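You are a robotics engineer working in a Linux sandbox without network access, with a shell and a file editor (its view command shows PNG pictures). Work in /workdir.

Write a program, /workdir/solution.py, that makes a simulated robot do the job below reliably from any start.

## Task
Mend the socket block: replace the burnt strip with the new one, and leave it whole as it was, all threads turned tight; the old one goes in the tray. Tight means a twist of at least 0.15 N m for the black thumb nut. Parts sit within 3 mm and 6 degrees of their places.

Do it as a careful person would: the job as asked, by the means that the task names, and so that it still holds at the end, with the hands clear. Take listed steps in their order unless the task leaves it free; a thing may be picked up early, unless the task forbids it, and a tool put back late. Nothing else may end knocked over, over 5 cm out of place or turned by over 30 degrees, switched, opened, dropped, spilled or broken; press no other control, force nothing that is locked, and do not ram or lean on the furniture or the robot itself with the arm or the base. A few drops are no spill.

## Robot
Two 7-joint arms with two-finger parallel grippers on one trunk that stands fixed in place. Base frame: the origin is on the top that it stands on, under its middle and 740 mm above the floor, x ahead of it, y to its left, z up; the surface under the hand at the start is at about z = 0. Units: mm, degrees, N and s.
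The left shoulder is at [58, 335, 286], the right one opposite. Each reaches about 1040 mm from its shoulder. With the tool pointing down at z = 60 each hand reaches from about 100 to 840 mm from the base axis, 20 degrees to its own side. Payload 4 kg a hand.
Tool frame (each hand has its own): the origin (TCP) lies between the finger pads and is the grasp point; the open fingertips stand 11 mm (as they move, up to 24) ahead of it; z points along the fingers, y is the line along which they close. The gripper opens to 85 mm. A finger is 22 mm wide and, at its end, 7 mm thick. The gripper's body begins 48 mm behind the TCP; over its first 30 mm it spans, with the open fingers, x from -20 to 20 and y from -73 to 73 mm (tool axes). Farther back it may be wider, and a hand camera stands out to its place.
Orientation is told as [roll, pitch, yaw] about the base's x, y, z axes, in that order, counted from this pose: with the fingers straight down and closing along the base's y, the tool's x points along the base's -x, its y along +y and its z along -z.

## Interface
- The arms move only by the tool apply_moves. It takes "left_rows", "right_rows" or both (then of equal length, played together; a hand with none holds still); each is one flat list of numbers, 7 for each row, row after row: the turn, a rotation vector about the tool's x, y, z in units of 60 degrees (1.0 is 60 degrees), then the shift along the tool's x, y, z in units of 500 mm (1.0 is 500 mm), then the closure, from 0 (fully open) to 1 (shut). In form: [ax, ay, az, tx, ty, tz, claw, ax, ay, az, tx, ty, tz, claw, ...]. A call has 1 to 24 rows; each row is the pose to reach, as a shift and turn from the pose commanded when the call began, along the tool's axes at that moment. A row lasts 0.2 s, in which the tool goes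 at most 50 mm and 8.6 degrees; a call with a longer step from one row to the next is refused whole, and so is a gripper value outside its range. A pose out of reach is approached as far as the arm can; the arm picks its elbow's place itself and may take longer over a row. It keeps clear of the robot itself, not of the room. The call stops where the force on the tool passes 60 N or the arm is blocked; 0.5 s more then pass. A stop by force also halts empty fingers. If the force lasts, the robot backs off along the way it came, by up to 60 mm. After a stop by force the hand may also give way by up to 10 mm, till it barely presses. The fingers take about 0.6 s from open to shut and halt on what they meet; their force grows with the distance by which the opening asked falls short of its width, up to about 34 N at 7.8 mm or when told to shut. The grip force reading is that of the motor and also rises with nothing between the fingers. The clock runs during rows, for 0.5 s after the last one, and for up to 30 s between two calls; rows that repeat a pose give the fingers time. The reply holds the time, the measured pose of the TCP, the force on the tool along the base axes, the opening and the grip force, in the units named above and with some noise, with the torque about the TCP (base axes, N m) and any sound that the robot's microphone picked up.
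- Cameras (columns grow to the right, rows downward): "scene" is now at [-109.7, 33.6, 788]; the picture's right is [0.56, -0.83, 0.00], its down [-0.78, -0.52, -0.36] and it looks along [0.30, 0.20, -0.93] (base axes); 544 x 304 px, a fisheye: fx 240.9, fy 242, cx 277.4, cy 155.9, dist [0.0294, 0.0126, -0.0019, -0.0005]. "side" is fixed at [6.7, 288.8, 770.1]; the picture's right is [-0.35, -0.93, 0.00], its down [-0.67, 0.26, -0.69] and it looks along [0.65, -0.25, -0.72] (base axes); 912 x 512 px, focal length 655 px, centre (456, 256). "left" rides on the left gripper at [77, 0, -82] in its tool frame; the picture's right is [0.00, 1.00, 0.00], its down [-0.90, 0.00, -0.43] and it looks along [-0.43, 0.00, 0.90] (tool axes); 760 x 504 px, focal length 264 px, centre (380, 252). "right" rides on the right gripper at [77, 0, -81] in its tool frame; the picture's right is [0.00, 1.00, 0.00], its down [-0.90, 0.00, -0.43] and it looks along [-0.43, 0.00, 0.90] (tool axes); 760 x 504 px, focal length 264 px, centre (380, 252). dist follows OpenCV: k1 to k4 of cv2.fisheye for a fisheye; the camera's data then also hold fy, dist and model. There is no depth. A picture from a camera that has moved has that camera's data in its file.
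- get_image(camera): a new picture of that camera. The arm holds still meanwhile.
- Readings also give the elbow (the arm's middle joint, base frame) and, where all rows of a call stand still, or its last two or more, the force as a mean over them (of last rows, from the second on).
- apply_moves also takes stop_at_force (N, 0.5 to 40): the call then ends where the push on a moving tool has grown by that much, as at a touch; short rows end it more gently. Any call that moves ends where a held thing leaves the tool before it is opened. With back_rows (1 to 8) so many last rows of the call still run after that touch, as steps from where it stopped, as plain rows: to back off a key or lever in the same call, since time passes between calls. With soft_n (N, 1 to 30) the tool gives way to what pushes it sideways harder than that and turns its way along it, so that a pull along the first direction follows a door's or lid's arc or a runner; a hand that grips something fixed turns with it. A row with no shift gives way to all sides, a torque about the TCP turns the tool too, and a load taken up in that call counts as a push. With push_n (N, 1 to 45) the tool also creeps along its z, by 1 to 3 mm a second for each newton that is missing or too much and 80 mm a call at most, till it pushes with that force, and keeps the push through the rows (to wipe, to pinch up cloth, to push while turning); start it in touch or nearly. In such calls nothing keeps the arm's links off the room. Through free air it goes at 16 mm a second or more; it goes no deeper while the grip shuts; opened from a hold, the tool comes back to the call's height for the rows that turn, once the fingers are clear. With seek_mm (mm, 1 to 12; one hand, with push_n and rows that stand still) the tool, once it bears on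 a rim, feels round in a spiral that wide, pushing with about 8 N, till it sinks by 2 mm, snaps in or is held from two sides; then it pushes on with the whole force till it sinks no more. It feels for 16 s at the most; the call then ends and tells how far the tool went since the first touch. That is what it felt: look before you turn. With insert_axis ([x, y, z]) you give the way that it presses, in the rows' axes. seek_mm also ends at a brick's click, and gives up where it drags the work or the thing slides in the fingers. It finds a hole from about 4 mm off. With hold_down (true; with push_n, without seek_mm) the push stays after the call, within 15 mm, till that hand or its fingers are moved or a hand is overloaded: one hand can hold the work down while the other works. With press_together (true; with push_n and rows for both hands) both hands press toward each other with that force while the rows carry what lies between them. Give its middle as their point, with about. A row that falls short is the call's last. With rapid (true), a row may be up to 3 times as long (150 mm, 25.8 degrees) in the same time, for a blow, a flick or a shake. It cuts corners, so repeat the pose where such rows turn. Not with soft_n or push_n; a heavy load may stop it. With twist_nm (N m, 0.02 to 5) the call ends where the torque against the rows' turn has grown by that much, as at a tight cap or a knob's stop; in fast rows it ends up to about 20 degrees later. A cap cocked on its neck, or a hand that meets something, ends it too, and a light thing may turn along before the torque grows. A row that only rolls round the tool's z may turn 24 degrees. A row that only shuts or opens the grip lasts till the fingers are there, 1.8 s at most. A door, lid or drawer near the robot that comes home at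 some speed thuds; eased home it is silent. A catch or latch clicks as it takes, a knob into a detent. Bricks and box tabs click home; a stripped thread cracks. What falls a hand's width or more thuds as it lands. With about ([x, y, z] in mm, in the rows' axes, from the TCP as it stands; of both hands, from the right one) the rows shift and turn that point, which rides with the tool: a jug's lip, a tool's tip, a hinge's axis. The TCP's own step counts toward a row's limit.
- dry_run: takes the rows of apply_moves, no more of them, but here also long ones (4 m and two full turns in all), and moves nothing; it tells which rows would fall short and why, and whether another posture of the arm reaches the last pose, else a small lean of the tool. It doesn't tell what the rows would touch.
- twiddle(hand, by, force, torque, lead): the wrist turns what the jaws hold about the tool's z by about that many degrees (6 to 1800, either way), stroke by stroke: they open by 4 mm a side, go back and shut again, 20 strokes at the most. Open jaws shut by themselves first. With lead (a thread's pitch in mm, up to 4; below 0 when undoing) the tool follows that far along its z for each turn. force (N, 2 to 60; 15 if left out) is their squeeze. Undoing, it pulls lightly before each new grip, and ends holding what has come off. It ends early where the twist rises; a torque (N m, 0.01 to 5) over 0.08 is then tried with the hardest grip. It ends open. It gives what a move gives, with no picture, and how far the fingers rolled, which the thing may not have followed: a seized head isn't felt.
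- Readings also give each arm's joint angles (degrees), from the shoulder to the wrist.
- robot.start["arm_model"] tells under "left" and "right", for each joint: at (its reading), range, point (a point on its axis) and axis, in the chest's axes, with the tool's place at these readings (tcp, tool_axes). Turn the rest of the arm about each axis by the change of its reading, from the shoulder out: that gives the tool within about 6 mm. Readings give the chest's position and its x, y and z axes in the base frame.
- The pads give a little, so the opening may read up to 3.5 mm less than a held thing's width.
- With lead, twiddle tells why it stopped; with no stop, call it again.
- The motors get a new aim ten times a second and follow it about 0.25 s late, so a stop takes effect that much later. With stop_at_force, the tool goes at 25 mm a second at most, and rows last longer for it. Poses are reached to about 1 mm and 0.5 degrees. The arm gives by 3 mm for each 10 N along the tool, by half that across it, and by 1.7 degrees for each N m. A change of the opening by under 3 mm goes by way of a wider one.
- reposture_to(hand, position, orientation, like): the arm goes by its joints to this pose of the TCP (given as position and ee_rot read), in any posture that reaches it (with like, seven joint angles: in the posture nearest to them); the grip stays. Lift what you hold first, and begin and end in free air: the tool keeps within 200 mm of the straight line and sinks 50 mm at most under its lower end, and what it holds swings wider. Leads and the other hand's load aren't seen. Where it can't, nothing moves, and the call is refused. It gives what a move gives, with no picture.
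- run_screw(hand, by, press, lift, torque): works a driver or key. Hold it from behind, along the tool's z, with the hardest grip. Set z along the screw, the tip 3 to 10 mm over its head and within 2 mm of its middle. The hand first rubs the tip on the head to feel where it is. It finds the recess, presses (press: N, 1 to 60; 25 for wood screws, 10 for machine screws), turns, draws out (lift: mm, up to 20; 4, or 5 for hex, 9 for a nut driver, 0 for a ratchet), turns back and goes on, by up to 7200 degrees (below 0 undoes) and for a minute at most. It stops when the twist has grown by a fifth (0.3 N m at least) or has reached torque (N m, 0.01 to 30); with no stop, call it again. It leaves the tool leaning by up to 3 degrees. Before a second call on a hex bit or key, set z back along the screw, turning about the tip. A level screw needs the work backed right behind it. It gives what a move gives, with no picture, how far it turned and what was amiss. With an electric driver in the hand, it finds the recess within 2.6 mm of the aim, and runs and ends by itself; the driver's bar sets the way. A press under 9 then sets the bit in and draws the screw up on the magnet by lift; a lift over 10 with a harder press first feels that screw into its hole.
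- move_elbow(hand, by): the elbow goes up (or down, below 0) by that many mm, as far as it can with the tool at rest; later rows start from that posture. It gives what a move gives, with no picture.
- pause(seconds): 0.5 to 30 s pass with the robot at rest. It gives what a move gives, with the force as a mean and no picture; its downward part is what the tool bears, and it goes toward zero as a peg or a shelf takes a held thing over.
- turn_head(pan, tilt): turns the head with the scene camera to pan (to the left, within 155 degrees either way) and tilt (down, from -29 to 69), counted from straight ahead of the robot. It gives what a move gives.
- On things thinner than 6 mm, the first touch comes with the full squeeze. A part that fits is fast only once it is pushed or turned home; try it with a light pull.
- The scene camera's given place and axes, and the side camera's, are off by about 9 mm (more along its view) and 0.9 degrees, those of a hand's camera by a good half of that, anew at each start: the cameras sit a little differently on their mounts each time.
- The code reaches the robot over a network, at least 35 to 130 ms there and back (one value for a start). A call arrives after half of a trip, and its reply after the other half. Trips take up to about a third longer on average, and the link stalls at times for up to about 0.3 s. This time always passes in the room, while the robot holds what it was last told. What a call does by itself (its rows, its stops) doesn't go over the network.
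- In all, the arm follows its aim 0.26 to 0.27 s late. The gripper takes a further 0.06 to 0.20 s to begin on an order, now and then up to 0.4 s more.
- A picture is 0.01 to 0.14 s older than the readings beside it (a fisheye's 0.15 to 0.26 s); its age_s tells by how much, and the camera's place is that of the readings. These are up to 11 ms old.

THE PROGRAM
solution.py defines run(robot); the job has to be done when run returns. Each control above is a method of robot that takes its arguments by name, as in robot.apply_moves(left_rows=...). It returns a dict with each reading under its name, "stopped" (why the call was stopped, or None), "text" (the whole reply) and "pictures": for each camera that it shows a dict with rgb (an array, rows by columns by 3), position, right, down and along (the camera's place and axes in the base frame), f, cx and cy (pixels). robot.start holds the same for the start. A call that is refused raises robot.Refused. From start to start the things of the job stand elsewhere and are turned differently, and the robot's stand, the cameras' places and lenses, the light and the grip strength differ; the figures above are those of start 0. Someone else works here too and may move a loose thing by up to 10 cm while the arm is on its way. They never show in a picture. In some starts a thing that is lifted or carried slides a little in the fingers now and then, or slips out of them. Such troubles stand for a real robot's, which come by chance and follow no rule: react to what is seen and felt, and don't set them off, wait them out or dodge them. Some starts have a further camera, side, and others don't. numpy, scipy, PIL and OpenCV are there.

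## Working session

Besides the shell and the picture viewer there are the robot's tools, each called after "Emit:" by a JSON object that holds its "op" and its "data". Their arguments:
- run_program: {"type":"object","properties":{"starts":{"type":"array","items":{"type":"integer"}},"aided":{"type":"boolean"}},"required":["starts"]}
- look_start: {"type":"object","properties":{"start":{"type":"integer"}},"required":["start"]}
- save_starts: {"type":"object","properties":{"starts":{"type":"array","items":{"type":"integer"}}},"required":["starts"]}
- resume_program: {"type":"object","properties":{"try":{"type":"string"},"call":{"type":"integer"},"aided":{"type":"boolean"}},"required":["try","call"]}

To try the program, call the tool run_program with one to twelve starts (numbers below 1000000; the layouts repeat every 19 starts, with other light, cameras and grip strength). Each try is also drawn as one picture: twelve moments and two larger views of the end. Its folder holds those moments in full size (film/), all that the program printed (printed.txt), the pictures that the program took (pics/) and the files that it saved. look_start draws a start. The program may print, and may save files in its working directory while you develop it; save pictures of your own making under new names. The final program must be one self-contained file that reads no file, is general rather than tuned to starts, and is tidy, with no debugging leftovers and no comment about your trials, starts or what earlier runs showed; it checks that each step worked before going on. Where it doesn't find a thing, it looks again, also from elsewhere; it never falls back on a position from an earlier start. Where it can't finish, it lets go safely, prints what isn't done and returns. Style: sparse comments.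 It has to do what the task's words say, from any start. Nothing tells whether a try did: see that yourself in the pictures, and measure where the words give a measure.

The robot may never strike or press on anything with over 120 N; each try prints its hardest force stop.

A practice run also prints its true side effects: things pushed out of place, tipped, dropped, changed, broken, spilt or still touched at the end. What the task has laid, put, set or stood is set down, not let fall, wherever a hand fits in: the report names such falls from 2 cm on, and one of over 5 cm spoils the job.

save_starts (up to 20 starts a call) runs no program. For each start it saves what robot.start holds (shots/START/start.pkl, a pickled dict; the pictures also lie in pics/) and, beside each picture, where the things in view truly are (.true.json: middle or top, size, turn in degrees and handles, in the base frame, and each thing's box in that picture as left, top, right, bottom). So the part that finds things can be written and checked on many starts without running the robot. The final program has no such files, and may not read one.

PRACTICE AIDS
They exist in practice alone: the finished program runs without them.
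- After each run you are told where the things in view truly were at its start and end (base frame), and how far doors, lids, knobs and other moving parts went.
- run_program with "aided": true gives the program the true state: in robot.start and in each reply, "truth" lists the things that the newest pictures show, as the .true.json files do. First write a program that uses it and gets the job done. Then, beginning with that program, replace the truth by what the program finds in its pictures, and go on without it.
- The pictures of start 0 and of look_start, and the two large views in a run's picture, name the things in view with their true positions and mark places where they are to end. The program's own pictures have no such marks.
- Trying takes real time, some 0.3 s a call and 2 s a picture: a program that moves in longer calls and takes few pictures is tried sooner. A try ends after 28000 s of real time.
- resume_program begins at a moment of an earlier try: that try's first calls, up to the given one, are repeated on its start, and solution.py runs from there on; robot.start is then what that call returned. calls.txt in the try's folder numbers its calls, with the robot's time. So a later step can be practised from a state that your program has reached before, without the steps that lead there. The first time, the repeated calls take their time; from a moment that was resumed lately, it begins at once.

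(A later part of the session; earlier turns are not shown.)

```bash
cd /workdir && cat src/a_core.py src/b_parts.py
```

```text
"""Mends the socket block: swaps its burnt strip for the new one and closes it up again.

Lengths are in mm, angles in degrees. A part's frame has its origin under its middle and x along it.
"""
from contextlib import suppress
from itertools import product

import cv2
import numpy as np
from scipy.ndimage import maximum_filter1d
from scipy.optimize import least_squares
from scipy.spatial import ConvexHull, QhullError
from scipy.spatial.transform import Rotation
from scipy.special import expit

AHEAD, ACROSS, UP = np.eye(3)
LEVEL = np.diag([-1., 1., -1.])


class Setback(Exception):
    """A step did not work, but may be tried again."""


class Barred(Setback):
    """The arm has no way to a place, and has not set out."""


class Stuck(Exception):
    """The job cannot go on."""


MISHAPS = Setback, QhullError, ValueError, cv2.error


# ---------------------------------------------------------------- geometry

def spin(vector):
    return Rotation.from_rotvec(vector, degrees=True).as_matrix()


def rotvec(R):
    return Rotation.from_matrix(R).as_rotvec(degrees=True)


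def norm(vector):
    return np.linalg.norm(vector, axis=-1)


def wrap(angle, period=360):
    return (angle + period / 2) % period - period / 2


def bearing(vector):
    return np.degrees(np.arctan2(vector[1], vector[0]))


def angle_about(axis, a, b):
    return np.degrees(np.arctan2(np.cross(a, b) @ axis, a @ b - (a @ axis) * (b @ axis)))


class Pose:
    def __init__(self, p, R=np.eye(3)):
        self.p, self.R = np.array(p, float), R

    def __matmul__(self, other):
        return Pose(self.at(other.p), self.R @ other.R)

    def at(self, points):
        return np.asarray(points, float) @ self.R.T + self.p

    def local(self, points):
        return (np.asarray(points, float) - self.p) @ self.R

    def inverse(self):
        return Pose(-self.p @ self.R, self.R.T)

    def moved(self, shift):
        return Pose(self.p + shift, self.R)

    def turned(self, angle, about=None):
        about, R = self.p if about is None else about, spin(UP * angle)
        return Pose(about + R @ (self.p - about), R @ self.R)

    @property
    def heading(self):
        return bearing(self.R[:, 1]) - 90

    @property
    def tilt(self):
        return np.degrees(np.arccos(np.clip(self.R[2, 2], -1, 1)))


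def flat(point, heading=0.):
    return Pose(point, spin(UP * heading))


def tool(heading, lean=0., roll=0.):
    """Fingers down and leaning out toward the heading; without roll the camera is on top."""
    return spin(UP * heading) @ spin(-ACROSS * lean) @ np.diag([1., -1., -1.]) @ spin(UP * roll)


def facing(pose):
    """The heading of a tool pose."""
    return bearing(pose.R[:, 1]) + 90


def between(a, b, step=40., angle=8.):
    turn = rotvec(b.R @ a.R.T)
    n = max(1, int(np.ceil(max(norm(b.p - a.p) / step, norm(turn) / angle))))
    return [Pose(a.p + (b.p - a.p) * k / n, spin(turn * k / n) @ a.R) for k in range(1, n + 1)]


def through(stops, step, angle):
    return [pose for leg in zip(stops, stops[1:]) for pose in between(*leg, step, angle)]


def box(length, width, top, bottom=0.):
    return np.array(list(product((-length / 2, length / 2), (-width / 2, width / 2), (bottom, top))))


def rounded(length, width, radius, top, bottom=0., steps=3):
    """The corners of a box whose upright edges are rounded."""
    arc = np.radians(np.linspace(0, 90, steps))
    quarter = np.c_[length / 2 - radius * (1 - np.cos(arc)), width / 2 - radius * (1 - np.sin(arc))]
    return np.array([(x * a, y * b, z) for x, y in quarter for a in (-1, 1) for b in (-1, 1) for z in (bottom, top)])


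class Solid:
    """A convex obstacle. Moving things are lists of balls: x, y, z, radius."""

    def __init__(self, corners, margin=1.5):
        self.planes, self.margin = ConvexHull(corners).equations, margin

    def gap(self, balls):
        outside = (balls[:, :3] @ self.planes[:, :3].T + self.planes[:, 3]).max(1)
        return (outside - balls[:, 3]).min() - self.margin

    def rise(self, balls):
        """How far each list of balls has to be raised to pass over."""
        up = self.planes[:, 2]
        inside = balls[..., 3:] + self.margin - balls[..., :3] @ self.planes[:, :3].T - self.planes[:, 3]
        over = (inside[..., up > 1e-6] / up[up > 1e-6]).min(-1)
        return (over * (inside - over[..., None] * up > -1e-6).all(-1)).max(-1)


def placed(pose, balls):
    return np.hstack([pose.at(balls[:, :3]), balls[:, 3:]])


def apart(a, b):
    return (norm(a[:, None, :3] - b[None, :, :3]) - a[:, None, 3] - b[None, :, 3]).min()


# ---------------------------------------------------------------- the arms

def tip_ahead(width):
    return np.interp(width, (30, 46, 58, 85), (24, 22, 19.6, 11))


def hand_balls(width):
    tip, half = tip_ahead(width), width / 2
    balls = [(0, 0, -100, 40), (0, 0, -140, 46), (77, 0, -95, 28)]
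    for side in (-1, 1):
        balls += [(x, side * (half + 3.5), tip - back, 4) for x in (-7, 0, 7) for back in (4, 12, 20, 28, 36)]
        balls += [(x, side * (half + 10), tip - 50, 11) for x in (-5, 5)]
        balls += [(0, side * (half / 2 + 27), -45, 17), (0, side * (46 + half / 4), -65, 20),
                  (0, side * 35, -90, 26), (55, side * 25, -150, 26)]
    return np.array(balls, float)


def room_to_shut(pose, opening, width, solids):
    """The least gap between the solids and a hand that shuts from the opening to the width."""
    balls = placed(pose, np.vstack([hand_balls(w) for w in np.linspace(opening, width, 3)]))
    return min((solid.gap(balls) for solid in solids), default=np.inf)


def pinch(point, heading, lean, clear, width, roll=0.):
    """The tool pose whose fingertips close over the point and keep that far above it."""
    R = tool(heading, lean, roll)
    rise = clear + 11 * np.sin(np.radians(lean)) + 4 * np.cos(np.radians(lean))
    return Pose(point + UP * rise - R[:, 2] * (tip_ahead(width) - 4), R)


class Chain:
    """The kinematics of one arm."""

    def __init__(self, start, side):
        model = start['arm_model'][side]
        chest = Pose(start['chest position'], np.array(start['chest axes']).T)
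        self.at, self.range = np.array(model['at']), np.array(model['range'])
        self.points = chest.at(model['point'])
        self.axes = np.array(model['axis']) @ chest.R.T
        self.axes /= norm(self.axes)[:, None]
        self.tcp = chest @ Pose(model['tcp'], Rotation.from_matrix(np.array(model['tool_axes']).T).as_matrix())
        self.shoulder = self.points[1]
        self.upper, self.fore, self.hand = norm(np.diff([*self.points[[1, 3, 5]], self.tcp.p], axis=0))

    def forward(self, q):
        turns = spin(self.axes * (q - self.at)[:, None])
        R, shift = np.eye(3), np.zeros(3)
        joints, axes = np.empty((7, 3)), np.empty((7, 3))
        for i in range(7):
            joints[i], axes[i] = R @ self.points[i] + shift, R @ self.axes[i]
            R = R @ turns[i]
            shift = joints[i] - R @ self.points[i]
        return Pose(shift, R) @ self.tcp, joints, axes

    def allowed(self, q):
        return q[3] > 10 and np.all(q > self.range[:, 0] + 4) and np.all(q < self.range[:, 1] - 4)

    def wrist(self, pose):
        return pose.p - pose.R[:, 2] * self.hand - self.shoulder

    def reaches(self, pose):
        return 262 < norm(self.wrist(pose)) < self.upper + self.fore - 4

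    def azimuth(self, point):
        return bearing(point - self.shoulder)

    def solve(self, pose, swivel=0.):
        """Joint angles for the pose with the third joint at the swivel, or None."""
        if not self.reaches(pose):
            return None
        wrist, a, b = self.wrist(pose), self.upper, self.fore
        d = norm(wrist)
        q = np.zeros(7)
        q[:4] = (bearing(wrist) * self.axes[0, 2],
                 np.degrees(np.arccos(wrist[2] / d) - np.arccos((a * a + d * d - b * b) / (2 * a * d))),
                 swivel, np.degrees(np.arccos((d * d - a * a - b * b) / (2 * a * b))))
        for _ in range(12):
            straight, joints, axes = self.forward(q)
            miss = wrist + self.shoulder - joints[5]
            if norm(miss) < .5:
                break
            slope = np.cross(axes[:2], joints[5] - joints[:2]).T
            slope = np.c_[slope, np.cross(axes[3], joints[5] - joints[3])]
            q[[0, 1, 3]] += np.degrees(np.linalg.lstsq(slope, miss, rcond=None)[0]).clip(-20, 20)
        else:
            return None
        found = []
        hinge = np.cross(straight.R[:, 2], pose.R[:, 2]) + 1e-9 * axes[5]
        for sign in (1, -1):
            bent = q.copy()
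            bent[4] = angle_about(axes[4], axes[5], sign * hinge)
            bent[5] = sign * angle_about(hinge / norm(hinge), straight.R[:, 2], pose.R[:, 2])
            unrolled, _, last = self.forward(bent)
            bent[6] = angle_about(last[6], unrolled.R[:, 0], pose.R[:, 0])
            if self.allowed(bent):
                found.append(bent)
        return min(found, key=lambda q: abs(q[4]), default=None)

    def trace(self, q, way):
        """The postures that the arm takes along these rows, or None where it can't follow them."""
        postures = []
        for pose in way:
            before = q
            for _ in range(15):
                now, joints, axes = self.forward(q)
                miss = np.r_[(pose.p - now.p) / 1000, np.radians(rotvec(pose.R @ now.R.T))]
                if np.abs(miss).max() < 2e-4:
                    break
                J = np.vstack([np.cross(axes, now.p - joints).T / 1000, axes.T])
                step = np.degrees(J.T @ np.linalg.solve(J @ J.T + 1e-6 * np.eye(6), miss))
                q = q + step * min(1, 10 / np.abs(step).max())
            else:
                return None
            if not self.allowed(q) or np.abs(q - before).max() > 35:
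                return None
            postures.append(q)
        return postures

    def balls(self, q, width):
        pose, joints, _ = self.forward(q)
        links = [np.linspace((*joints[0], 50), (*joints[1], 56), 3),
                 np.linspace((*joints[1], 56), (*joints[3], 60), 10),
                 np.linspace((*joints[3], 60), (*joints[5], 54), 8),
                 np.linspace((*joints[5], 58), (*pose.at([0, 0, -175]), 46), 4)]
        return np.vstack([*links, placed(pose, hand_balls(width))])


class Arm(Chain):
    def __init__(self, rig, side):
        super().__init__(rig.robot.start, side)
        self.rig, self.side = rig, side
        self.read(rig.robot.start)
        self.aim = self.pose
        self.opening = 0. if self.squeeze > 10 else min(self.width, 85.)

    def read(self, reply):
        def value(name):
            return reply[f'{self.side}_{name}']
        R = Rotation.from_euler('xyz', value('ee_rot'), degrees=True).as_matrix() @ LEVEL
        self.pose, self.q = Pose(value('position'), R), np.array(value('joint angles'))
        self.width, self.squeeze = value('gripper_width'), value('finger_force')
        self.force = np.array(reply.get(f'{self.side}_mean force', value('wrist_force')))
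        self.torque = np.array(value('wrist_torque'))

    def play(self, way, **options):
        """Runs the poses as rows. True if the touch or twist that was asked for ended them."""
        for first in range(0, len(way), 24):
            rows = []
            for pose in way[first:first + 24]:
                step = self.aim.inverse() @ pose
                rows += [*rotvec(step.R) / 60, *step.p / 500, 1 - self.opening / 85]
            stopped = self.rig.call('apply_moves', **{f'{self.side}_rows': [float(v) for v in rows]}, **options)
            if stopped and "row's line" in stopped:
                self.aim = min(between(self.aim, pose, .1, .1), key=lambda step: norm(step.p - self.pose.p))
            else:
                self.aim = self.pose if stopped else pose
            if stopped and (not options or any(word in stopped for word in ('limit', 'blocked', 'left the tool'))):
                raise Setback(stopped.split(';')[0])
            if stopped:
                return True
            short = norm(self.pose.p - pose.p) > 15 or norm(rotvec(self.pose.R.T @ pose.R)) > 5
            if short and 'push_n' not in options:
                self.aim = self.pose
                raise Setback(f'the {self.side} arm fell short')
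        return False

    def go(self, pose, step=40., rest=0, **options):
        return self.play(between(self.aim, pose, step) + [pose] * rest, **options)

    def shift(self, by, step=40., rest=0, **options):
        return self.go(self.aim.moved(by), step, rest, **options)

    def corrected(self, pose):
        """The aim that brings the tool to this pose if the arm keeps its present offset."""
        return Pose(pose.p + (self.aim.p - self.pose.p).clip(-6, 6), self.aim.R @ self.pose.R.T @ pose.R)

    def settle(self, pose, within=.6, step=20.):
        self.go(self.corrected(pose) if norm(pose.p - self.pose.p) < 25 else pose, step)
        for _ in range(4):
            miss = pose.p - self.pose.p
            if norm(miss * (1, 1, .4)) < within:
                break
            self.go(Pose(self.aim.p + .7 * miss.clip(-6, 6), self.corrected(pose).R))

    def push(self, way, force, **options):
        self.play(way, push_n=force, insert_axis=(-UP @ self.aim.R).tolist(), **options)

    def press(self, force, circle=0., **options):
        """Pushes down, feeling round in a circle if one is given, and eases off; gives the height that it reached."""
        way = [self.aim.moved(circle * min(1, k / 8) * spin(UP * 45 * k)[0]).turned(.8 * np.sin(1.26 * k))
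               for k in range(1, 16)] if circle else [self.aim] * 2
        self.push(way + [self.aim], force, **options)
        height = self.pose.p[2]
        for _ in range(6):
            if norm(self.force) < 3:
                break
            self.shift(.35 * self.force, rest=2)
        self.aim = self.pose
        return height

    def grip(self, opening):
        self.opening = opening
        self.play([self.aim])

    def swing(self, q):
        pose = self.forward(q)[0]
        orientation = Rotation.from_matrix(pose.R @ LEVEL).as_euler('xyz', degrees=True)
        stopped = self.rig.call('reposture_to', hand=self.side, position=pose.p.tolist(),
                                orientation=orientation.tolist(), like=q.tolist())
        self.aim = pose
        if stopped or norm(self.pose.p - pose.p) > 15:
            self.aim = self.pose
            raise Setback(stopped or f'the {self.side} arm fell short')


class Rig:
    def __init__(self, robot):
        self.robot, self.snaps = robot, 0
        self.arms = [Arm(self, side) for side in ('left', 'right')]

    def ask(self, name, **arguments):
        try:
            reply = getattr(self.robot, name)(**arguments)
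        except self.robot.Refused as refusal:
            raise Setback(f'{name} was refused: {refusal}')
        # An outlet snaps as it goes home and pops as it comes loose.
        heard = str(reply.get('heard'))
        self.snaps += heard.count('snap') - heard.count('pop')
        return reply

    def call(self, name, **arguments):
        reply = self.ask(name, **arguments)
        for arm in self.arms:
            arm.read(reply)
        return reply['stopped']

    def other(self, arm):
        return self.arms[arm is self.arms[0]]


# ---------------------------------------------------------------- the things

class Look:
    """What shows of a thing in one colour: convex pieces, each added to (1) or cut from (0) those before."""

    def __init__(self, colour, *pieces):
        self.colour, self.pieces = colour, pieces
        self.corners = np.vstack([corners for corners, _ in pieces])

    def repeated(self, shifts):
        return Look(self.colour, *[(corners + shift, solid) for shift in shifts for corners, solid in self.pieces])

    def placed(self, pose):
        return Look(self.colour, *[(pose.at(corners), solid) for corners, solid in self.pieces])


class Kind:
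    """A sort of thing: its size, sharp marks and rougher outline, how the fingers take it, and how it may tip over."""

    def __init__(self, name, size, marks, outline=(), held=0, opening=0, clear=0, grips=(0,), period=180, tipped=(),
                 walls=()):
        self.name, self.size, self.period, self.walls = name, size, period, walls or [box(*size)]
        self.marks, self.looks, self.tipped = marks, [*marks, *outline], tipped
        self.held, self.opening, self.clear, self.grips = held, opening, clear, grips
        length, width, height = size
        self.long = length > 100
        self.step, self.sides = (2., period) if self.long else (1.5, min(period, 90))
        along, across = (np.linspace(4 - d / 2, d / 2 - 4, int(d // 14) + 2) for d in (length, width))
        self.balls = np.array([(x, y, z, 4) for x in along for y in across for z in (4, height - 4)])
        if period < 90:
            self.balls[:, :2] /= np.maximum(1, norm(self.balls[:, :2]) / along[-1])[:, None]

    def foot(self, pose):
        """The point under the thing's middle that is as low as its lowest."""
        return np.r_[pose.at(UP * self.size[2] / 2)[:2], placed(pose, self.balls)[:, 2].min() - 4]

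    def among(self, pose, others):
        return any(norm((self.foot(pose) - self.foot(other))[:2]) < .6 * self.size[1] for other in others)

    def upright(self, pose):
        return pose if self.long else flat(self.foot(pose), pose.heading)

    def squared(self, pose, across, point):
        """The pose that pads closing along this axis turn the thing to."""
        side = max((pose.R @ spin(UP * turn)[:, 1] for turn in range(0, 360, self.sides)), key=across.dot)
        axis = np.cross(side, across) + 1e-9
        R = spin(axis / norm(axis) * angle_about(axis / norm(axis), side, across))
        return Pose(point + R @ (pose.p - point), R @ pose.R)

    def showing(self, pose):
        return min([(0 * UP, self.marks), *self.tipped], key=lambda lie: abs(norm(lie[0]) - pose.tilt))[1]

    def fills(self, width, spare=4):
        return -4 < width - self.held < spare


# Places in the block's frame, whose origin is on the table.
OUTLETS, STUDS, CHANNEL = (70, 0, -70), (131, -131), 14
BOARD_TOP, BASE_TOP, OUTLET_FOOT, COVER_TOP, OUTLET_TOP, STUD_TOP = 10, 18, 34, 42, 52, 54
BOARD = np.array([(-410, -200), (410, 80)])
FIXTURES = {'base': ((300, 56, 37), 0, 0), 'plug': ((38, 26, 28), -88, 60), 'prongs': ((20, 16, 22), -61, 60),
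            'cord': ((90, 7, 17), -152, 60), 'cord bend': ((20, 60, 17), -189, 30), 'cord end': ((40, 7, 20), -170, 0),
            **{f'stud {u}': ((18, 18, STUD_TOP), u, 0) for u in STUDS},
            **{f'cleat {u}': ((32, 76, 16), u, 0) for u in (-144, 144)}}
TRAY_FLOOR = 4
PITCH, THREAD = 1., 6.
TIGHT, FIRM = .22, .33

PINS = Look('pin', *[(piece + ACROSS * side * v, 1) for side in (-1, 1)
                     for piece, v in ((rounded(4.4, 4.4, 2.2, 18, 18), 9.4), (box(7.8, 1.8, 18, 18), 6.2))])
FACE = Look('white', (rounded(42, 38, 4, 18, 18), 1))
FLANK = Look('grey', (rounded(50, 46, 2, 4), 1), (rounded(42, 38, 4, 18), 1))
PLATE = Look('white', (rounded(50, 46, 2, 0), 1), (box(14, 8, 0), 0))
SLOT = Look('pin', (box(14, 8, 0), 1))
CROWN = Look('slate', (rounded(24.6, 24.6, 12.3, 15, 15, 5), 1), (rounded(6.4, 6.4, 3.2, 15, 15, 4), 0))
KNOB = Look('black', (rounded(24.6, 24.6, 12.3, 15, 3, 5), 1), (rounded(16, 16, 8, 3, 0, 4), 1))
SHELL = Look('orange', (rounded(300, 58, 3, 24), 1), *[(box(42.5, 38.5, 24, 24) + AHEAD * u, 0) for u in OUTLETS])
INSERTS = [box(39, 8, 10.5, 10.5) + AHEAD * u for u in OUTLETS]
RIBS = [box(length, 12, 15, 10) + AHEAD * u for u, length in ((-95, 10), (-35, 30), (35, 30), (95, 10))]
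SEATS = [(u, 0, OUTLET_FOOT) for u in OUTLETS]

NUT = Kind('thumb nut', (26, 26, 15), [CROWN], [KNOB], held=25, opening=40, clear=2, period=15,
           tipped=[(AHEAD * 25, [KNOB, CROWN]), (AHEAD * 90, [KNOB])])
COVER = Kind('cover', (300, 58, 24), [SHELL], held=58, opening=78, clear=9)
OUTLET = Kind('outlet', (50, 46, 18), [PINS], [FACE], held=38, opening=56, clear=8.5,
              tipped=[(AHEAD * 30, [PINS, FACE]), (ACROSS * 30, [PINS, FACE]), (AHEAD * 180, [SLOT, PLATE]),
                      (AHEAD * 106, [FLANK]), (ACROSS * 106, [FLANK])])
NEW = Kind('new strip', (200, 12, 15), [Look('red', (box(200, 12, 10), 1), *product(INSERTS, [0]), *product(RIBS, [1])),
                                        Look('brass', *product(INSERTS, [1]), *product(RIBS, [0]))],
           held=12, opening=30, clear=8.2, grips=(-35, 35))
BURNT = Kind('burnt strip', (200, 12, 15), [Look('scorched', *product(INSERTS, [1]), *product(RIBS, [0]))],
             held=12, opening=22, clear=8.2, grips=(-35, 35))
# A strip that has rolled over is a plain bar. The new one rolls back toward the listed sides.
BAR = Look('red', (box(200, 12, 10), 1), *product(RIBS, [1]))
ROLLED = {Kind(NEW.name, size, [BAR.placed(Pose(shift, spin(AHEAD * roll)))], held=size[1], opening=28, clear=5,
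               grips=NEW.grips): sides
          for roll, size, shift, sides in ((90, (200, 15, 12), (0, 7.5, 6), [1]), (-90, (200, 15, 12), (0, -7.5, 6), [-1]),
                                           (180, NEW.size, (0, 0, 15), [1, -1]))}
SCRAP = Kind(BURNT.name, (200, 13.5, 13.5), [Look('charred', (box(200, 13.5, 13.5), 1))],
             held=13.5, opening=28, clear=5, grips=BURNT.grips)
TRAY = Kind('tray', (240, 85, 22), [Look('grey', (np.vstack([rounded(240, 85, 9, 22, 22), box(228, 74, 0)]), 1))],
            walls=[box(240, 85, TRAY_FLOOR - 2), *[box(240, 8, 22) + ACROSS * v for v in (-38.5, 38.5)],
                   *[box(8, 85, 22) + AHEAD * u for u in (-116, 116)]])
BASE = Kind('base of the block', (300, 58, BASE_TOP), [Look('grey', (box(300, 58, BASE_TOP, BOARD_TOP), 1))])
BLOCK = Kind('socket block', (300, 58, OUTLET_TOP), [PINS.repeated(SEATS)], [FACE.repeated(SEATS)])
LEAFLET = Look('paper', (np.array([(x, y, z) for x in (-210., 210.) for y, z in ((96, 0), (-96, 0), (-39, 265))]), 1))


class Part:
    """A thing with its place in the block's frame, its pose as last known and a spot to put it down on."""

    def __init__(self, kind, home, fallen=()):
        self.kind, self.lies, self.home = kind, [kind, *fallen], flat(home)
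        self.pose = self.spot = None
        self.steady = False

    def solid(self, pose=None):
        return Solid((pose or self.pose).at(box(*self.kind.size)))


def board_inset(block, points):
    """How far inside the repair board's edge the points lie."""
    local = block.local(points)[..., :2]
    return np.minimum(local - BOARD[0], BOARD[1] - local).min(-1)
```

```bash
cd /workdir && sed -n 1,560p src/d_job.py
```

```text
# ---------------------------------------------------------------- moving about

class Mover:
    def __init__(self, robot):
        self.rig = Rig(robot)
        self.worker, self.helper = self.rig.arms
        self.solids = {'table': Solid(box(6000, 6000, 0, -100), 0)}
        self.parts, self.load, self.block, self.wall = [], None, None, None
        self.chance = np.random.default_rng(0)

    def obstacles(self, without=()):
        parts = [part for part in self.parts if part.pose and part not in (*without, self.load)]
        return ([solid for name, solid in self.solids.items() if name not in without]
                + [Solid(part.pose.at(wall)) for part in parts for wall in part.kind.walls])

    def gap(self, arm, q, solids, load=None):
        balls = arm.balls(q, arm.opening if load is None else arm.width)
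        if load is not None:
            balls = np.vstack([balls, placed(arm.forward(q)[0], load)])
        other = self.rig.other(arm)
        gaps = [solid.gap(balls) for solid in solids] + [apart(balls, other.balls(other.q, other.width)) - 8]
        return -1e3 if arm is self.helper and self.wall.gap(balls) < 0 else min(gaps)

    def passes(self, arm, postures, solids, load=None, margin=6., ends=()):
        """Whether the arm keeps the margin all along, or as much of it as it has at the given ends."""
        if not postures:
            return False
        margin = min([margin] + [self.gap(arm, postures[end], solids) - 1.5 for end in ends])
        return all(self.gap(arm, q, solids, load) >= margin for q in postures)

    def posture(self, arm, pose, solids=None, margin=0.):
        solids = self.obstacles() if solids is None else solids
        for swivel in (0, -20, 20, -40, 40):
            q = arm.solve(pose, swivel)
            if q is not None and self.gap(arm, q, solids) >= margin:
                return q
        return None

    def travel(self, arm, pose, goal=None):
        """Takes the empty hand to a pose in free air: in straight lines if it can, else by its joints."""
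        solids = self.obstacles()
        goal = self.posture(arm, pose, solids) if goal is None else goal
        if goal is None:
            raise Barred(f'the {arm.side} arm has no room for a pose')

        def raised(start):
            return start.moved(UP * max(0, 120 - start.p[2]))
        for stops in ([pose], [raised(arm.aim), raised(pose), pose]):
            postures = arm.trace(arm.q, [arm.aim, *through([arm.aim, *stops], 15, 6)])
            if postures and np.abs(postures[-1] - goal).max() < 40 and self.passes(arm, postures, solids, ends=(0, -1)):
                for stop in stops:
                    if norm(stop.p - arm.aim.p) > 1 or stop is pose:
                        arm.go(stop)
                return
        leave, swings = self.detour(arm, pose, goal, solids)
        arm.go(leave)
        for q in swings:
            arm.swing(q)
        arm.go(pose, 25)

    def detour(self, arm, pose, goal, solids):
        """A pose to draw back to, and postures to swing through from there to a clear approach of the goal."""
        def clear(a, b):
            # A swing that strays too far from the straight line would be replanned by the robot, blind to the room.
            postures = list(np.linspace(a, b, 2 + int(np.abs(b - a).max() / 2)))
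            path = np.array([arm.forward(q)[0].p for q in postures[::3] + [b]])
            stray = norm(path[:, None] - np.linspace(path[0], path[-1], 20)).min(1).max()
            sink = path[[0, -1], 2].min() - path[:, 2].min()
            return stray < 185 and sink < 40 and self.passes(arm, postures, solids, margin=20)
        firsts, lasts = trees = [[(away, [q]) for away, q in self.exits(arm, *end, solids)]
                                 for end in ((arm.aim, arm.q), (pose, goal))]
        for (_, last), (leave, first) in product(lasts, firsts):
            if clear(*first, *last):
                return leave, last
        folded = self.resting(arm, goal)
        blends = self.chance.dirichlet((1, 1, 1), 100) @ np.array([folded, arm.q, goal])
        for via in (folded, *self.chance.normal(blends, 15)):
            if not arm.allowed(via) or arm.forward(via)[0].p[2] < 150:
                continue
            first, last = links = [next((way for way in tree if clear(via, way[1][-1])), None) for tree in trees]
            if first and last:
                return first[0], [*first[1][1:], via, *last[1][::-1]]
            for tree, link in zip(trees, links):
                if link and len(tree) < 15:
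                    tree.append((link[0], [*link[1], via]))
        raise Barred(f'the {arm.side} arm has no clear way')

    def exits(self, arm, pose, q, solids):
        """Poses that a clear, straight move up and inward leads to, with their postures."""
        outward, sideways = arm.wrist(pose) * (1, 1, 0), self.block.R[:, 1] * np.sign(self.block.local(pose.p)[1])
        for up, aside in ((0, 0), (60, 0), (130, 0), (60, 40), (130, 70)):
            back = outward / norm(outward) * np.clip(norm(outward) - 660, 0, up / 3)
            away = pose.moved(UP * up - back - sideways * aside)
            postures = arm.trace(q, [pose] + between(pose, away, 15))
            if self.passes(arm, postures, solids, ends=(0,)):
                yield away, postures[-1]

    def resting(self, arm, q):
        """A folded posture, high up and turned a little inward of the block's line."""
        inward = -np.sign(self.block.local(arm.shoulder)[1] - self.block.local(self.rig.other(arm).shoulder)[1])
        turn = (self.block.heading + 7 * inward) * arm.axes[0, 2]
        return np.array([turn, 4, 0, 70, 0, 106, np.clip(q[6], -140, 140)])

    def rest(self, arm):
        q = self.resting(arm, arm.q)
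        if np.abs(arm.q - q).max() > 3:
            self.travel(arm, arm.forward(q)[0], q)

    def back_off(self, arm, by=45.):
        for way in (UP * by, UP * by * .7 - arm.aim.R[:, 2] * by, -arm.aim.R[:, 2] * by):
            if arm.trace(arm.q, between(arm.aim, arm.aim.moved(way), 10)):
                break
        arm.shift(way, 20)


# ---------------------------------------------------------------- keeping track of the things

class Finder(Mover):
    def __init__(self, robot):
        super().__init__(robot)
        self.eyes = Eyes(self.rig)
        self.nuts = [Part(NUT, (u, 0, COVER_TOP)) for u in STUDS]
        self.outlets = [Part(OUTLET, seat) for seat in SEATS]
        self.cover = Part(COVER, (0, 0, BASE_TOP))
        self.burnt = Part(BURNT, (0, CHANNEL, BASE_TOP), [SCRAP])
        self.new = Part(NEW, (0, CHANNEL, BASE_TOP), ROLLED)
        self.tray = Part(TRAY, (0, 0, 0))
        self.parts = [*self.nuts, *self.outlets, self.cover, self.burnt, self.new, self.tray]
        self.candidates = (guess for shots in self.glimpses() for guess in rough_blocks(shots))
        self.survey, self.bare = [], None

    def glimpses(self):
        yield list(self.eyes.first.values())
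        for pan in (0, 45, -45):
            self.rig.call('turn_head', pan=pan, tilt=55)
            yield [self.eyes.picture('scene'), *map(self.eyes.shoot, self.rig.arms)]

    def share_work(self):
        self.worker, self.helper = sorted(self.rig.arms, key=lambda arm: norm(arm.shoulder - self.block.p))
        # The room beyond the helper's shoulder is unknown, so that arm stays on this side of it.
        outer = self.block.local(self.helper.shoulder)[1]
        self.wall = Solid(self.block.at(box(6000, 200, 2000) + ACROSS * (outer + np.sign(outer) * 175)), 0)
        self.wall.margin = min(0, self.wall.gap(self.helper.balls(self.helper.q, 85)) - 5)
        self.helper.shift(UP * max(0, 400 - self.helper.pose.p[2]))
        self.rest(self.helper)

    def find_block(self):
        guess = next(self.candidates, None)
        if guess is None:
            raise Stuck('the socket block does not show')
        self.block = guess
        self.solids['unseen'] = Solid(self.block.at(box(900, 900, 80)))
        self.share_work()

        def glance(place, heading, lean):
            self.travel(self.worker, self.block @ Pose(place, tool(heading, lean)))
            return self.eyes.shoot(self.worker)
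        wide = [glance((-150, 40, 260), 0, 20), glance((20, 30, 230), -10, 35)]
        block = find(BLOCK, wide[1:], self.block, 100, ways=LEVELLED)
        if block is None:
            raise Setback('the socket block is not where it seemed to be')
        self.block = flat(block.p * (1, 1, 0), block.heading)
        close = [glance(*view) for view in (((-10, 0, 120), 0, 20), ((0, 20, 110), -80, 0),
                                            ((-20, 0, 110), 0, 0), ((0, -20, 110), 80, 0))]
        self.survey = wide + close
        self.move_block(self.eyes.calibrate(self.worker, self.survey, self.block))
        for part in (*self.nuts, *self.outlets, self.cover, self.burnt):
            part.pose, part.steady = self.block @ part.home, True

    def look_round(self):
        self.eyes.leaflet = leaflet = find_leaflet(self.survey, self.block)
        if leaflet:
            self.solids['leaflet'] = Solid(leaflet.at(LEAFLET.corners), 8)
            for shot in self.survey:
                shot.hide(LEAFLET.corners, leaflet, 6)
        else:
            self.solids['leaflet'] = Solid(self.block.at(box(600, 200, 265) + ACROSS * (BOARD[0, 1] - 140)))
        self.solids.pop('unseen', None)
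        self.bare = bare_wood(self.survey, self.block)
        self.search(self.tray, self.block.at((BOARD[0, 0] / 2, BOARD[:, 1].mean(), 0)))
        self.search(self.new, self.block.at((BOARD[1, 0] / 2, BOARD[:, 1].mean(), 0)), self.survey[1::-1])

    def move_block(self, block):
        """Takes note of the block's pose; what sits on it goes along."""
        for part in self.parts:
            if part.pose and self.on_block(part):
                part.pose = block @ self.block.inverse() @ part.pose
        self.block = block

        self.solids['board'] = Solid(block.at(box(*(BOARD[1] - BOARD[0]), BOARD_TOP) + (*BOARD.mean(0), 0)), 0)
        self.solids.update({name: Solid(block.at(box(*size) + (u, v, 0))) for name, (size, u, v) in FIXTURES.items()})

    def on_block(self, part):
        u, v, z = self.block.local(part.pose.p)
        return abs(u) < 150 and abs(v) < 29 and z > BASE_TOP - 4

    def at_home(self, part, pose=None):
        off = (self.block @ part.home).inverse() @ (pose or part.pose)
        top = off.p[2] + abs(off.R[2, 0]) * part.kind.size[0] / 2
        high = {COVER: 7, BURNT: 8, NEW: 3.5}.get(part.kind, 2.5)
        askew = max(off.tilt, abs(wrap(off.heading, part.kind.period)))
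        return part.kind is part.lies[0] and norm(off.p[:2]) < 3 and -4 < top < high and askew < 8

    def check_block(self):
        kind = BLOCK if all(map(self.at_home, self.outlets)) else BASE
        for distance in (240, 320, 240):
            shot = self.view(self.block.at(UP * BASE_TOP), distance, self.block.heading, (17, 35, 0))
            block = find(kind, [shot], self.block, 150)
            if block is not None:
                shift = norm(block.p - self.block.p)
                self.move_block(block)
                if shift < 15 and distance < 300:
                    return
        raise Setback(f'the {kind.name} does not show well')

    def view(self, point, distance, heading=None, leans=(0, 17, 35, 50, 65), aside=0):
        """Takes a picture from where the worker's camera sees the point clear of the fingers."""
        arm = self.worker
        if arm.opening < 85:
            arm.grip(85.)
        azimuth = arm.azimuth(point)
        headings = [azimuth, azimuth - 30, azimuth + 30] if heading is None else [heading, azimuth]
        for back, heading, lean, side in product((distance, distance + 70), headings, leans, {aside, -aside}):
            R = tool(heading, lean)
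            ray = R @ spin(-ACROSS * (17 if distance < 200 else 24)) @ UP
            pose = Pose(point - ray * back - R @ (77, side, -82), R)
            q = self.posture(arm, pose, margin=15)
            if q is not None:
                with suppress(Barred):
                    self.travel(arm, pose, q)
                    return self.eyes.shoot(arm)
        raise Barred('there is no place to look from')

    def look_at(self, kind, pose, aside=0):
        top, turn = pose.at(UP * kind.size[2]), wrap(pose.heading - self.block.heading, 180)
        if not kind.long:
            return self.view(top, 165, self.block.heading, aside=aside)
        return self.view(top, 240, self.block.heading + turn * (abs(turn) < 40), (17, 35, 50, 65, 0), aside)

    def others(self, part):
        return [other.pose for other in self.parts if other.kind is part.kind and other is not part]

    def study(self, part, guess):
        """Looks for the part next to the guess from two sides, which tell its height too. True if it is there."""
        kind, others, guess = part.kind, self.others(part), part.kind.upright(guess)
        shots = [self.look_at(kind, guess)]
        level = (find(lie, shots, guess, 60, others, TILTED if kind.long else LEVELLED) for lie in part.lies)
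        rough = next(filter(None, level), None) or find_tipped(kind, shots, guess.p, 60, others, .6)
        if rough is None:
            return False
        rough = kind.upright(rough)
        if norm((rough.p - guess.p)[:2]) > 30:
            shots = [self.look_at(kind, rough)]
        pose = self.measure(part, [*shots, self.look_at(kind, rough, 60)], rough)
        if pose is None or kind.among(pose, others):
            part.kind = kind
            return False
        part.pose, part.steady = pose, True
        return True

    def measure(self, part, shots, rough):
        """The part's pose in these shots: at home, level on table or board, or however else it lies; or None."""
        fits = [(lie, *confirm(lie, shots, rough, TILTED if lie.long else LEVELLED)) for lie in part.lies]
        part.kind, pose, sure = fits[0]
        if sure < .8 or not self.at_home(part, pose):
            fits[1:] = [entry for entry in fits[1:] if entry[2] > .8]
            part.kind, pose, sure = max(fits, key=lambda entry: explained(entry[0].marks[0], shots, entry[1]))
        kind = part.kind

        def resting(z):
            return confirm(kind, shots, flat((*pose.p[:2], self.block.p[2] + z), pose.heading))[0]
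        if sure < (.85 if kind is NUT else .68) or not -6 < pose.p[2] < 70:
            pose = None
        elif self.at_home(part, pose):
            return resting(part.home.p[2])
        floor = BOARD_TOP * (board_inset(self.block, (pose or rough).p) > 0)
        if pose and abs(pose.p[2] - self.block.p[2] - floor) < 2.5 and pose.tilt < 1.5:
            pose = resting(floor)
        else:
            pose = find_tipped(kind, shots, rough.p, 20, self.others(part)) or pose
        if pose and kind is NUT and pose.tilt < 45 and collar_up(shots, pose):
            return pose @ Pose(UP * 17, spin(AHEAD * 180))
        return pose

    def search(self, part, near, shots=()):
< truncated lines 286-297 >
...          if likely and self.study(part, pose):
                            return
                pose = find_tipped(kind, [shot], middle, 260, others, .55)
                if pose and self.study(part, pose):
                    return
        raise Setback(f'the {kind.name} does not show anywhere')

    def confirmed(self, part, shot, within):
        """The part's pose in the shot if it is that near to where it should be; else None."""
        pose, sure = confirm(part.kind, [shot], part.pose)
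        corners = box(*part.kind.size) if part.kind is not NUT else np.zeros((1, 3))
        near = norm(pose.at(corners) - part.pose.at(corners)).max() < within
        return pose if near and sure > (.65 if part.pose.tilt < 1 else .5) else None

    def locate(self, part):
        pose = part.steady and self.confirmed(part, self.look_at(part.kind, part.pose), 5)
        if pose:
            part.pose = pose
        elif not self.study(part, part.pose):
            self.search(part, part.pose.p)


# ---------------------------------------------------------------- taking and putting

class Handler(Finder):
    def __init__(self, robot):
        super().__init__(robot)
        self.carrier = self.held = self.holding = None
        self.tried = []

    def floor(self, points):
        """The height of the one bare, level surface under all these points, or None."""
        inset = board_inset(self.block, points)
        if not self.bare(points).all():
            return None
        return BOARD_TOP if inset.min() > 4 else 0. if inset.max() < -4 else None

    def spot(self, part, spare=24, farthest=715):
        """Where the part is put aside: the nearest bare place that the hand reaches well."""
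        if part.spot:
            return part.spot
        kind = part.kind
        lean = self.plan_strokes(part)[0] if kind is NUT else 0
        taken = self.obstacles(('table', 'board', part))
        taken += [other.solid(other.spot) for other in self.parts if other.spot and other is not part]
        length, width = kind.size[0] + spare, max(kind.size[1] + spare, kind.opening + 30)
        room = np.array([(x, y, 8, 4) for x in np.linspace(-length / 2, length / 2, int(length // 10) + 1)
                         for y in np.linspace(-width / 2, width / 2, int(width // 10) + 1)])
        side = np.sign(self.block.local(self.worker.shoulder)[1])

        def cost(place):
            return norm(place - part.home.p[:2]) + 150 * (place[1] * side < 80)
        for u, v in sorted(product(range(-300, 301, 10), range(-300, 301, 10)), key=cost):
            spot = self.block @ flat((u, v, 0))
            z = self.floor(spot.at(room[:, :3]))
            if z is None:
                continue
            spot = spot.moved(UP * z)
            reach = norm(self.worker.wrist(pinch(spot.p, self.usual_heading(kind, spot.p), lean, 20, kind.held)))
            if 290 < reach < farthest and all(solid.gap(placed(spot, room)) > 0 for solid in taken):
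                part.spot = spot
                return spot
        raise Setback(f'there is no room to put down the {kind.name}')

    def parked(self, part):
        return norm(part.pose.p - self.spot(part).p) < 12 and part.pose.tilt < 6

    def usual_heading(self, kind, point):
        return self.worker.azimuth(point) if kind is NUT else self.block.heading

    def tool_for(self, kind, held, target, heading=None):
        """The tool pose that brings the held part to the target, by the symmetry nearest to the heading."""
        pose = target @ held.inverse()
        turn = wrap((self.usual_heading(kind, target.p) if heading is None else heading) - facing(pose))
        return pose.turned(turn - wrap(turn, kind.period), target.p)

    def choose_grip(self, part, pose, target, leans=(0, 12), slack=0.):
        kind, arm = part.kind, self.worker
        seated = norm(pose.p - self.block.at(part.home.p)) < 8
        solids = [] if seated else self.obstacles((part,))
        usual = self.usual_heading(kind, pose.p)
        headings = [usual + off for off in (0, -30, 30, -60, 60, 90)] if kind is NUT else \
            sorted((pose.heading, pose.heading + 180), key=lambda h: abs(wrap(h - usual)))
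        for lean, heading in product(leans, headings):
            for point in sorted(pose.at(np.outer(kind.grips, AHEAD)), key=lambda p: norm(p - arm.shoulder)):
                grip = pinch(point, heading, lean, kind.clear, kind.held)
                there = self.tool_for(kind, grip.inverse() @ pose, target)
                outward = arm.wrist(grip) / norm(arm.wrist(grip)) * slack
                if (abs(wrap(heading - arm.azimuth(point))) < 125
                        and room_to_shut(grip, kind.opening, kind.held, solids) > 0
                        and all(arm.solve(end.moved(UP * up)) is not None
                                for end in (grip.moved(outward), there) for up in (0, 45))):
                    return grip, point
        return None

    def reach_for(self, arm, part, grip, opening, away=UP * 45, goal=None):
        arm.opening = opening
        self.travel(arm, grip.moved(away), goal)
        arm.settle(grip.moved(away * .4), 1.)
        if not self.confirmed(part, self.eyes.shoot(arm), 5 if arm is self.worker else 15):
            part.steady = False
            raise Setback(f'the {part.kind.name} is no longer where it was')
        self.descend(arm, part, grip)

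    def descend(self, arm, part, grip):
        if not arm.go(arm.corrected(grip), 5, stop_at_force=8):
            if norm(arm.pose.p - grip.p) > 1:
                arm.go(arm.corrected(grip))
        elif norm(arm.pose.p - grip.p) > 2.5:
            part.steady = False
            raise Setback('the fingers met something on their way down')

    def close_on(self, arm, part, point, spare=4):
        arm.grip(0.)
        part.steady = False
        if not part.kind.fills(arm.width, spare):
            raise Setback(f'the fingers did not close on the {part.kind.name}')
        self.note_hold(arm, part, point)

    def note_hold(self, arm, part, point):
        """The pads square the part up and centre it."""
        across = arm.pose.R[:, 1]
        pose = part.kind.squared(part.pose, across, point)
        pose = pose.moved(across * (across @ (arm.pose.p - pose.p)))
        self.carrier, self.load, self.held = arm, part, arm.pose.inverse() @ pose

    def take(self, part, target, leans=(0, 12)):
        choice = (part.kind.long or part.pose.tilt < 1) and self.choose_grip(part, part.pose, target, leans)
        if not choice:
            self.rescue(part)
            raise Setback(f'the {part.kind.name} lay awkwardly')
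        self.reach_for(self.worker, part, choice[0], part.kind.opening)
        self.close_on(self.worker, part, choice[1])

    def untried(self, grip):
        return not any(norm(grip.p - old.p) < 15 and norm(rotvec(grip.R.T @ old.R)) < 12 for old in self.tried)

    def awkward_grips(self, part):
        """Pinches that fit round the part however it lies: their cost, pose, lean and opening."""
        kind, arm, pose = part.kind, self.worker, part.pose
        solids, things = self.obstacles((part,)), self.obstacles((part, 'table', 'board'))
        body, lowest = pose.at(kind.balls[:, :3]), 3 if kind.size[1] < 20 else kind.clear
        for turn, skew, lean, along in product(range(0, 360, max(kind.sides, 30)), (0,) if kind.long else (0, -18, 18),
                                               (0, 20, -20, 40, 68), (0, -.28, .28)):
            across = pose.turned(skew).R @ spin(UP * turn)[:, 1]
            heading, opening = bearing(across) - 90, np.ptp(body @ across) + 22
            astray = abs(wrap(heading - arm.azimuth(pose.p)))
            point = flat(kind.foot(pose), heading).at(AHEAD * along * kind.size[0])
            for clear in np.arange(lowest, 40, 3) if astray < 125 and abs(across[2]) < .5 else ():
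                grip = pinch(point, heading, lean, clear, kind.held)
                if room_to_shut(grip, opening, kind.held, solids) > 0:
                    x, _, z = grip.local(body).T
                    bite = np.mean((np.abs(x) < 12) & (z < tip_ahead(kind.held) + 1))
                    if bite * kind.size[0] > 7 and self.untried(grip) and arm.reaches(grip.moved(UP * 45)):
                        room = min(5, room_to_shut(grip, opening, kind.held, things))
                        cost = abs(lean) / 4 + 20 * abs(along) + 40 * abs(across[2]) + 2 * abs(skew) + astray / 20
                        yield cost - room - 20 * bite, grip, lean, opening
                    break

    def plan_rescue(self, part):
        """A pinch, and the tool pose that stands the part on its spot as nearly upright as the hand can lean."""
        kind, arm, solids, options = part.kind, self.worker, self.obstacles((part,)), []
        spot = self.spot(part)
        for cost, grip, lean, opening in self.awkward_grips(part):
            upright = lean - 30 - wrap(angle_about(-grip.R[:, 1], part.pose.R[:, 2], UP) - 30)
            options += [(cost + (last - upright) ** 2 / 60 + abs(last) / 20, grip, last, opening)
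                        for last in {np.clip(upright, -most, 66) for most in range(28, 61, 4)} | {lean}]
        for _, grip, last, opening in sorted(options, key=lambda option: option[0]):
            arm.opening = opening
            held = grip.inverse() @ kind.squared(part.pose, grip.R[:, 1], kind.foot(part.pose))
            q = self.posture(arm, grip, solids, -2)
            rise = q is not None and arm.trace(q, between(grip, grip.moved(UP * 45), 15))
            ends = [Pose(spot.p, tool(spot.heading + turn, last)) for turn in range(0, 360, max(kind.sides, 30))]
            ends = [end.moved(spot.p - kind.foot(end @ held)) for end in ends if rise]
            for end in sorted(ends, key=lambda end: abs(wrap(facing(end) - facing(grip)))
                              + 2 * abs(wrap((end @ held).heading - spot.heading, kind.period))):
                if (all(solid.gap(placed(end, hand_balls(opening))) > -4 * (solid.margin == 0) for solid in solids)
                        and self.lowest_way(arm, q, grip, end, placed(held, kind.balls), solids, 10)):
                    return grip, rise[-1], opening, end
        return None

    def drag(self, part):
        """Draws a part that no pinch fits round toward the most room, with the shut fingers on top of it."""
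        arm, kind, things = self.worker, part.kind, self.obstacles(('table', 'board', part))
        self.tried.clear()
        balls = placed(part.pose, kind.balls)
        shifts = [30 * spin(UP * (part.pose.heading + turn))[:, 0] for turn in range(0, 360, 30)]
        shift = max(shifts, key=lambda by: sum(min(solid.gap(balls + (*by * k, 0)) for solid in things) for k in (.3, 1)))
        point = part.pose.at((kind.grips[0], 0, kind.size[2] / 2))
        point[2] = balls[:, 2].max() + 4
        top = pinch(point, arm.azimuth(point), 0, 0, 0)
        if arm.solve(top) is None or room_to_shut(top, 0, 0, things) < 0:
            raise Setback(f'the hand can not get at the {kind.name}')
        self.reach_for(arm, part, top.moved(UP * 6), 0.)
        part.steady = False
        if arm.go(arm.aim.moved(-UP * 14), 2, stop_at_force=2):
            arm.push(between(arm.aim, arm.aim.moved(shift), 4), 4)
            arm.aim = arm.pose
        self.back_off(arm)

    def rescue(self, part):
        """Puts a part that lies hemmed in or tipped over on a bare spot."""
        arm, usual, part.spot = self.worker, part.spot, None
        for spare, farthest in ((70 if part.pose.tilt > 60 else 24, 620), (24, 715)):
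            with suppress(Setback):
                self.spot(part, spare, farthest)
        part.spot = part.spot or usual
        plan = self.plan_rescue(part)
        if plan is None:
            return self.drag(part)
        grip, above, opening, end = plan
        self.tried.append(grip)
        self.reach_for(arm, part, grip, opening, goal=above)
        self.close_on(arm, part, part.kind.foot(part.pose), opening - part.kind.held - 6)
        self.set_down(arm, end)
        self.tried.clear()

    def lowest_way(self, arm, q, start, end, load, solids, jump=12):
        """The corners of the way that keeps the part in hand lowest, stepping over what lies between; or None."""
        bottoms = np.array([placed(pose, load)[:, 2].min() - 4 for pose in (start, end)])
        a, b = start.moved(-UP * bottoms[0]), end.moved(-UP * bottoms[1])
        aside = self.block.R[:, 1] * (self.block.R[:, 1] @ (b.p - a.p))
        balls = np.vstack([load, hand_balls(arm.width)]) + (0, 0, 0, 5)
        routes = []
        for stops in ([a, b], [a, a.moved(aside), b], [a, b.moved(-aside), b]):
            level = [a, *through(stops, 4, 2)]
            swept = np.array([placed(pose, balls) for pose in level])
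            needed = np.max([solid.rise(swept) for solid in solids], axis=0)
            needed[[0, -1]] = np.maximum(needed[[0, -1]], bottoms + 6)
            needed = np.ceil(maximum_filter1d(needed, 3) / 9) * 9
            heights = np.minimum(np.maximum.accumulate(needed), np.maximum.accumulate(needed[::-1])[::-1])
            steps = np.diff(heights, prepend=0, append=0) != 0
            way = [pose.moved(UP * height) for pose, height, bend in zip(level, heights, steps[1:] | steps[:-1])
                   if bend or norm(pose.p - stops[1].p) < .01]
            if heights.max() < 100:
                routes += [((heights + more).sum(), [pose.moved(UP * more) for pose in way]) for more in (0, 12, 30)]
        for _, way in sorted(routes, key=lambda route: route[0]):
            rise, across = between(start, way[0], 15), through(way, 12, 4)
            postures = all(map(arm.reaches, way)) and arm.trace(q, rise + across + between(way[-1], end, 15))
            if (postures and np.abs(np.diff(postures, axis=0)).max() < jump
                    and self.passes(arm, postures[len(rise):len(rise) + len(across)], solids, load, 3)):
                return way
        return None

    def carry(self, arm, end):
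        """Lifts the held part and carries it low, to above where the tool pose puts it."""
        way = self.lowest_way(arm, arm.q, arm.pose, end, placed(self.held, self.load.kind.balls), self.obstacles())
        if way is None:
            raise Setback(f'there is no way to carry the {self.load.kind.name}')
        if not self.comes_free(arm):
            self.let_go(arm)
            raise Setback('a part does not come free')
        for corner in (arm.corrected(way[0]), *way[1:]):
            arm.go(corner, 25 if abs(corner.p[2] - arm.aim.p[2]) < 2 else 10)
            self.still_held(arm)

    def comes_free(self, arm):
        """Lifts the grip a little, or more while the block is held down; if that stays a pull, it goes back."""
        start = arm.aim
        for _ in range(1 if self.holding is None else 3):
            arm.shift(UP * 5, 2, rest=3)
            if arm.force[2] > -1.8:
                return True
        arm.go(start, 2)
```

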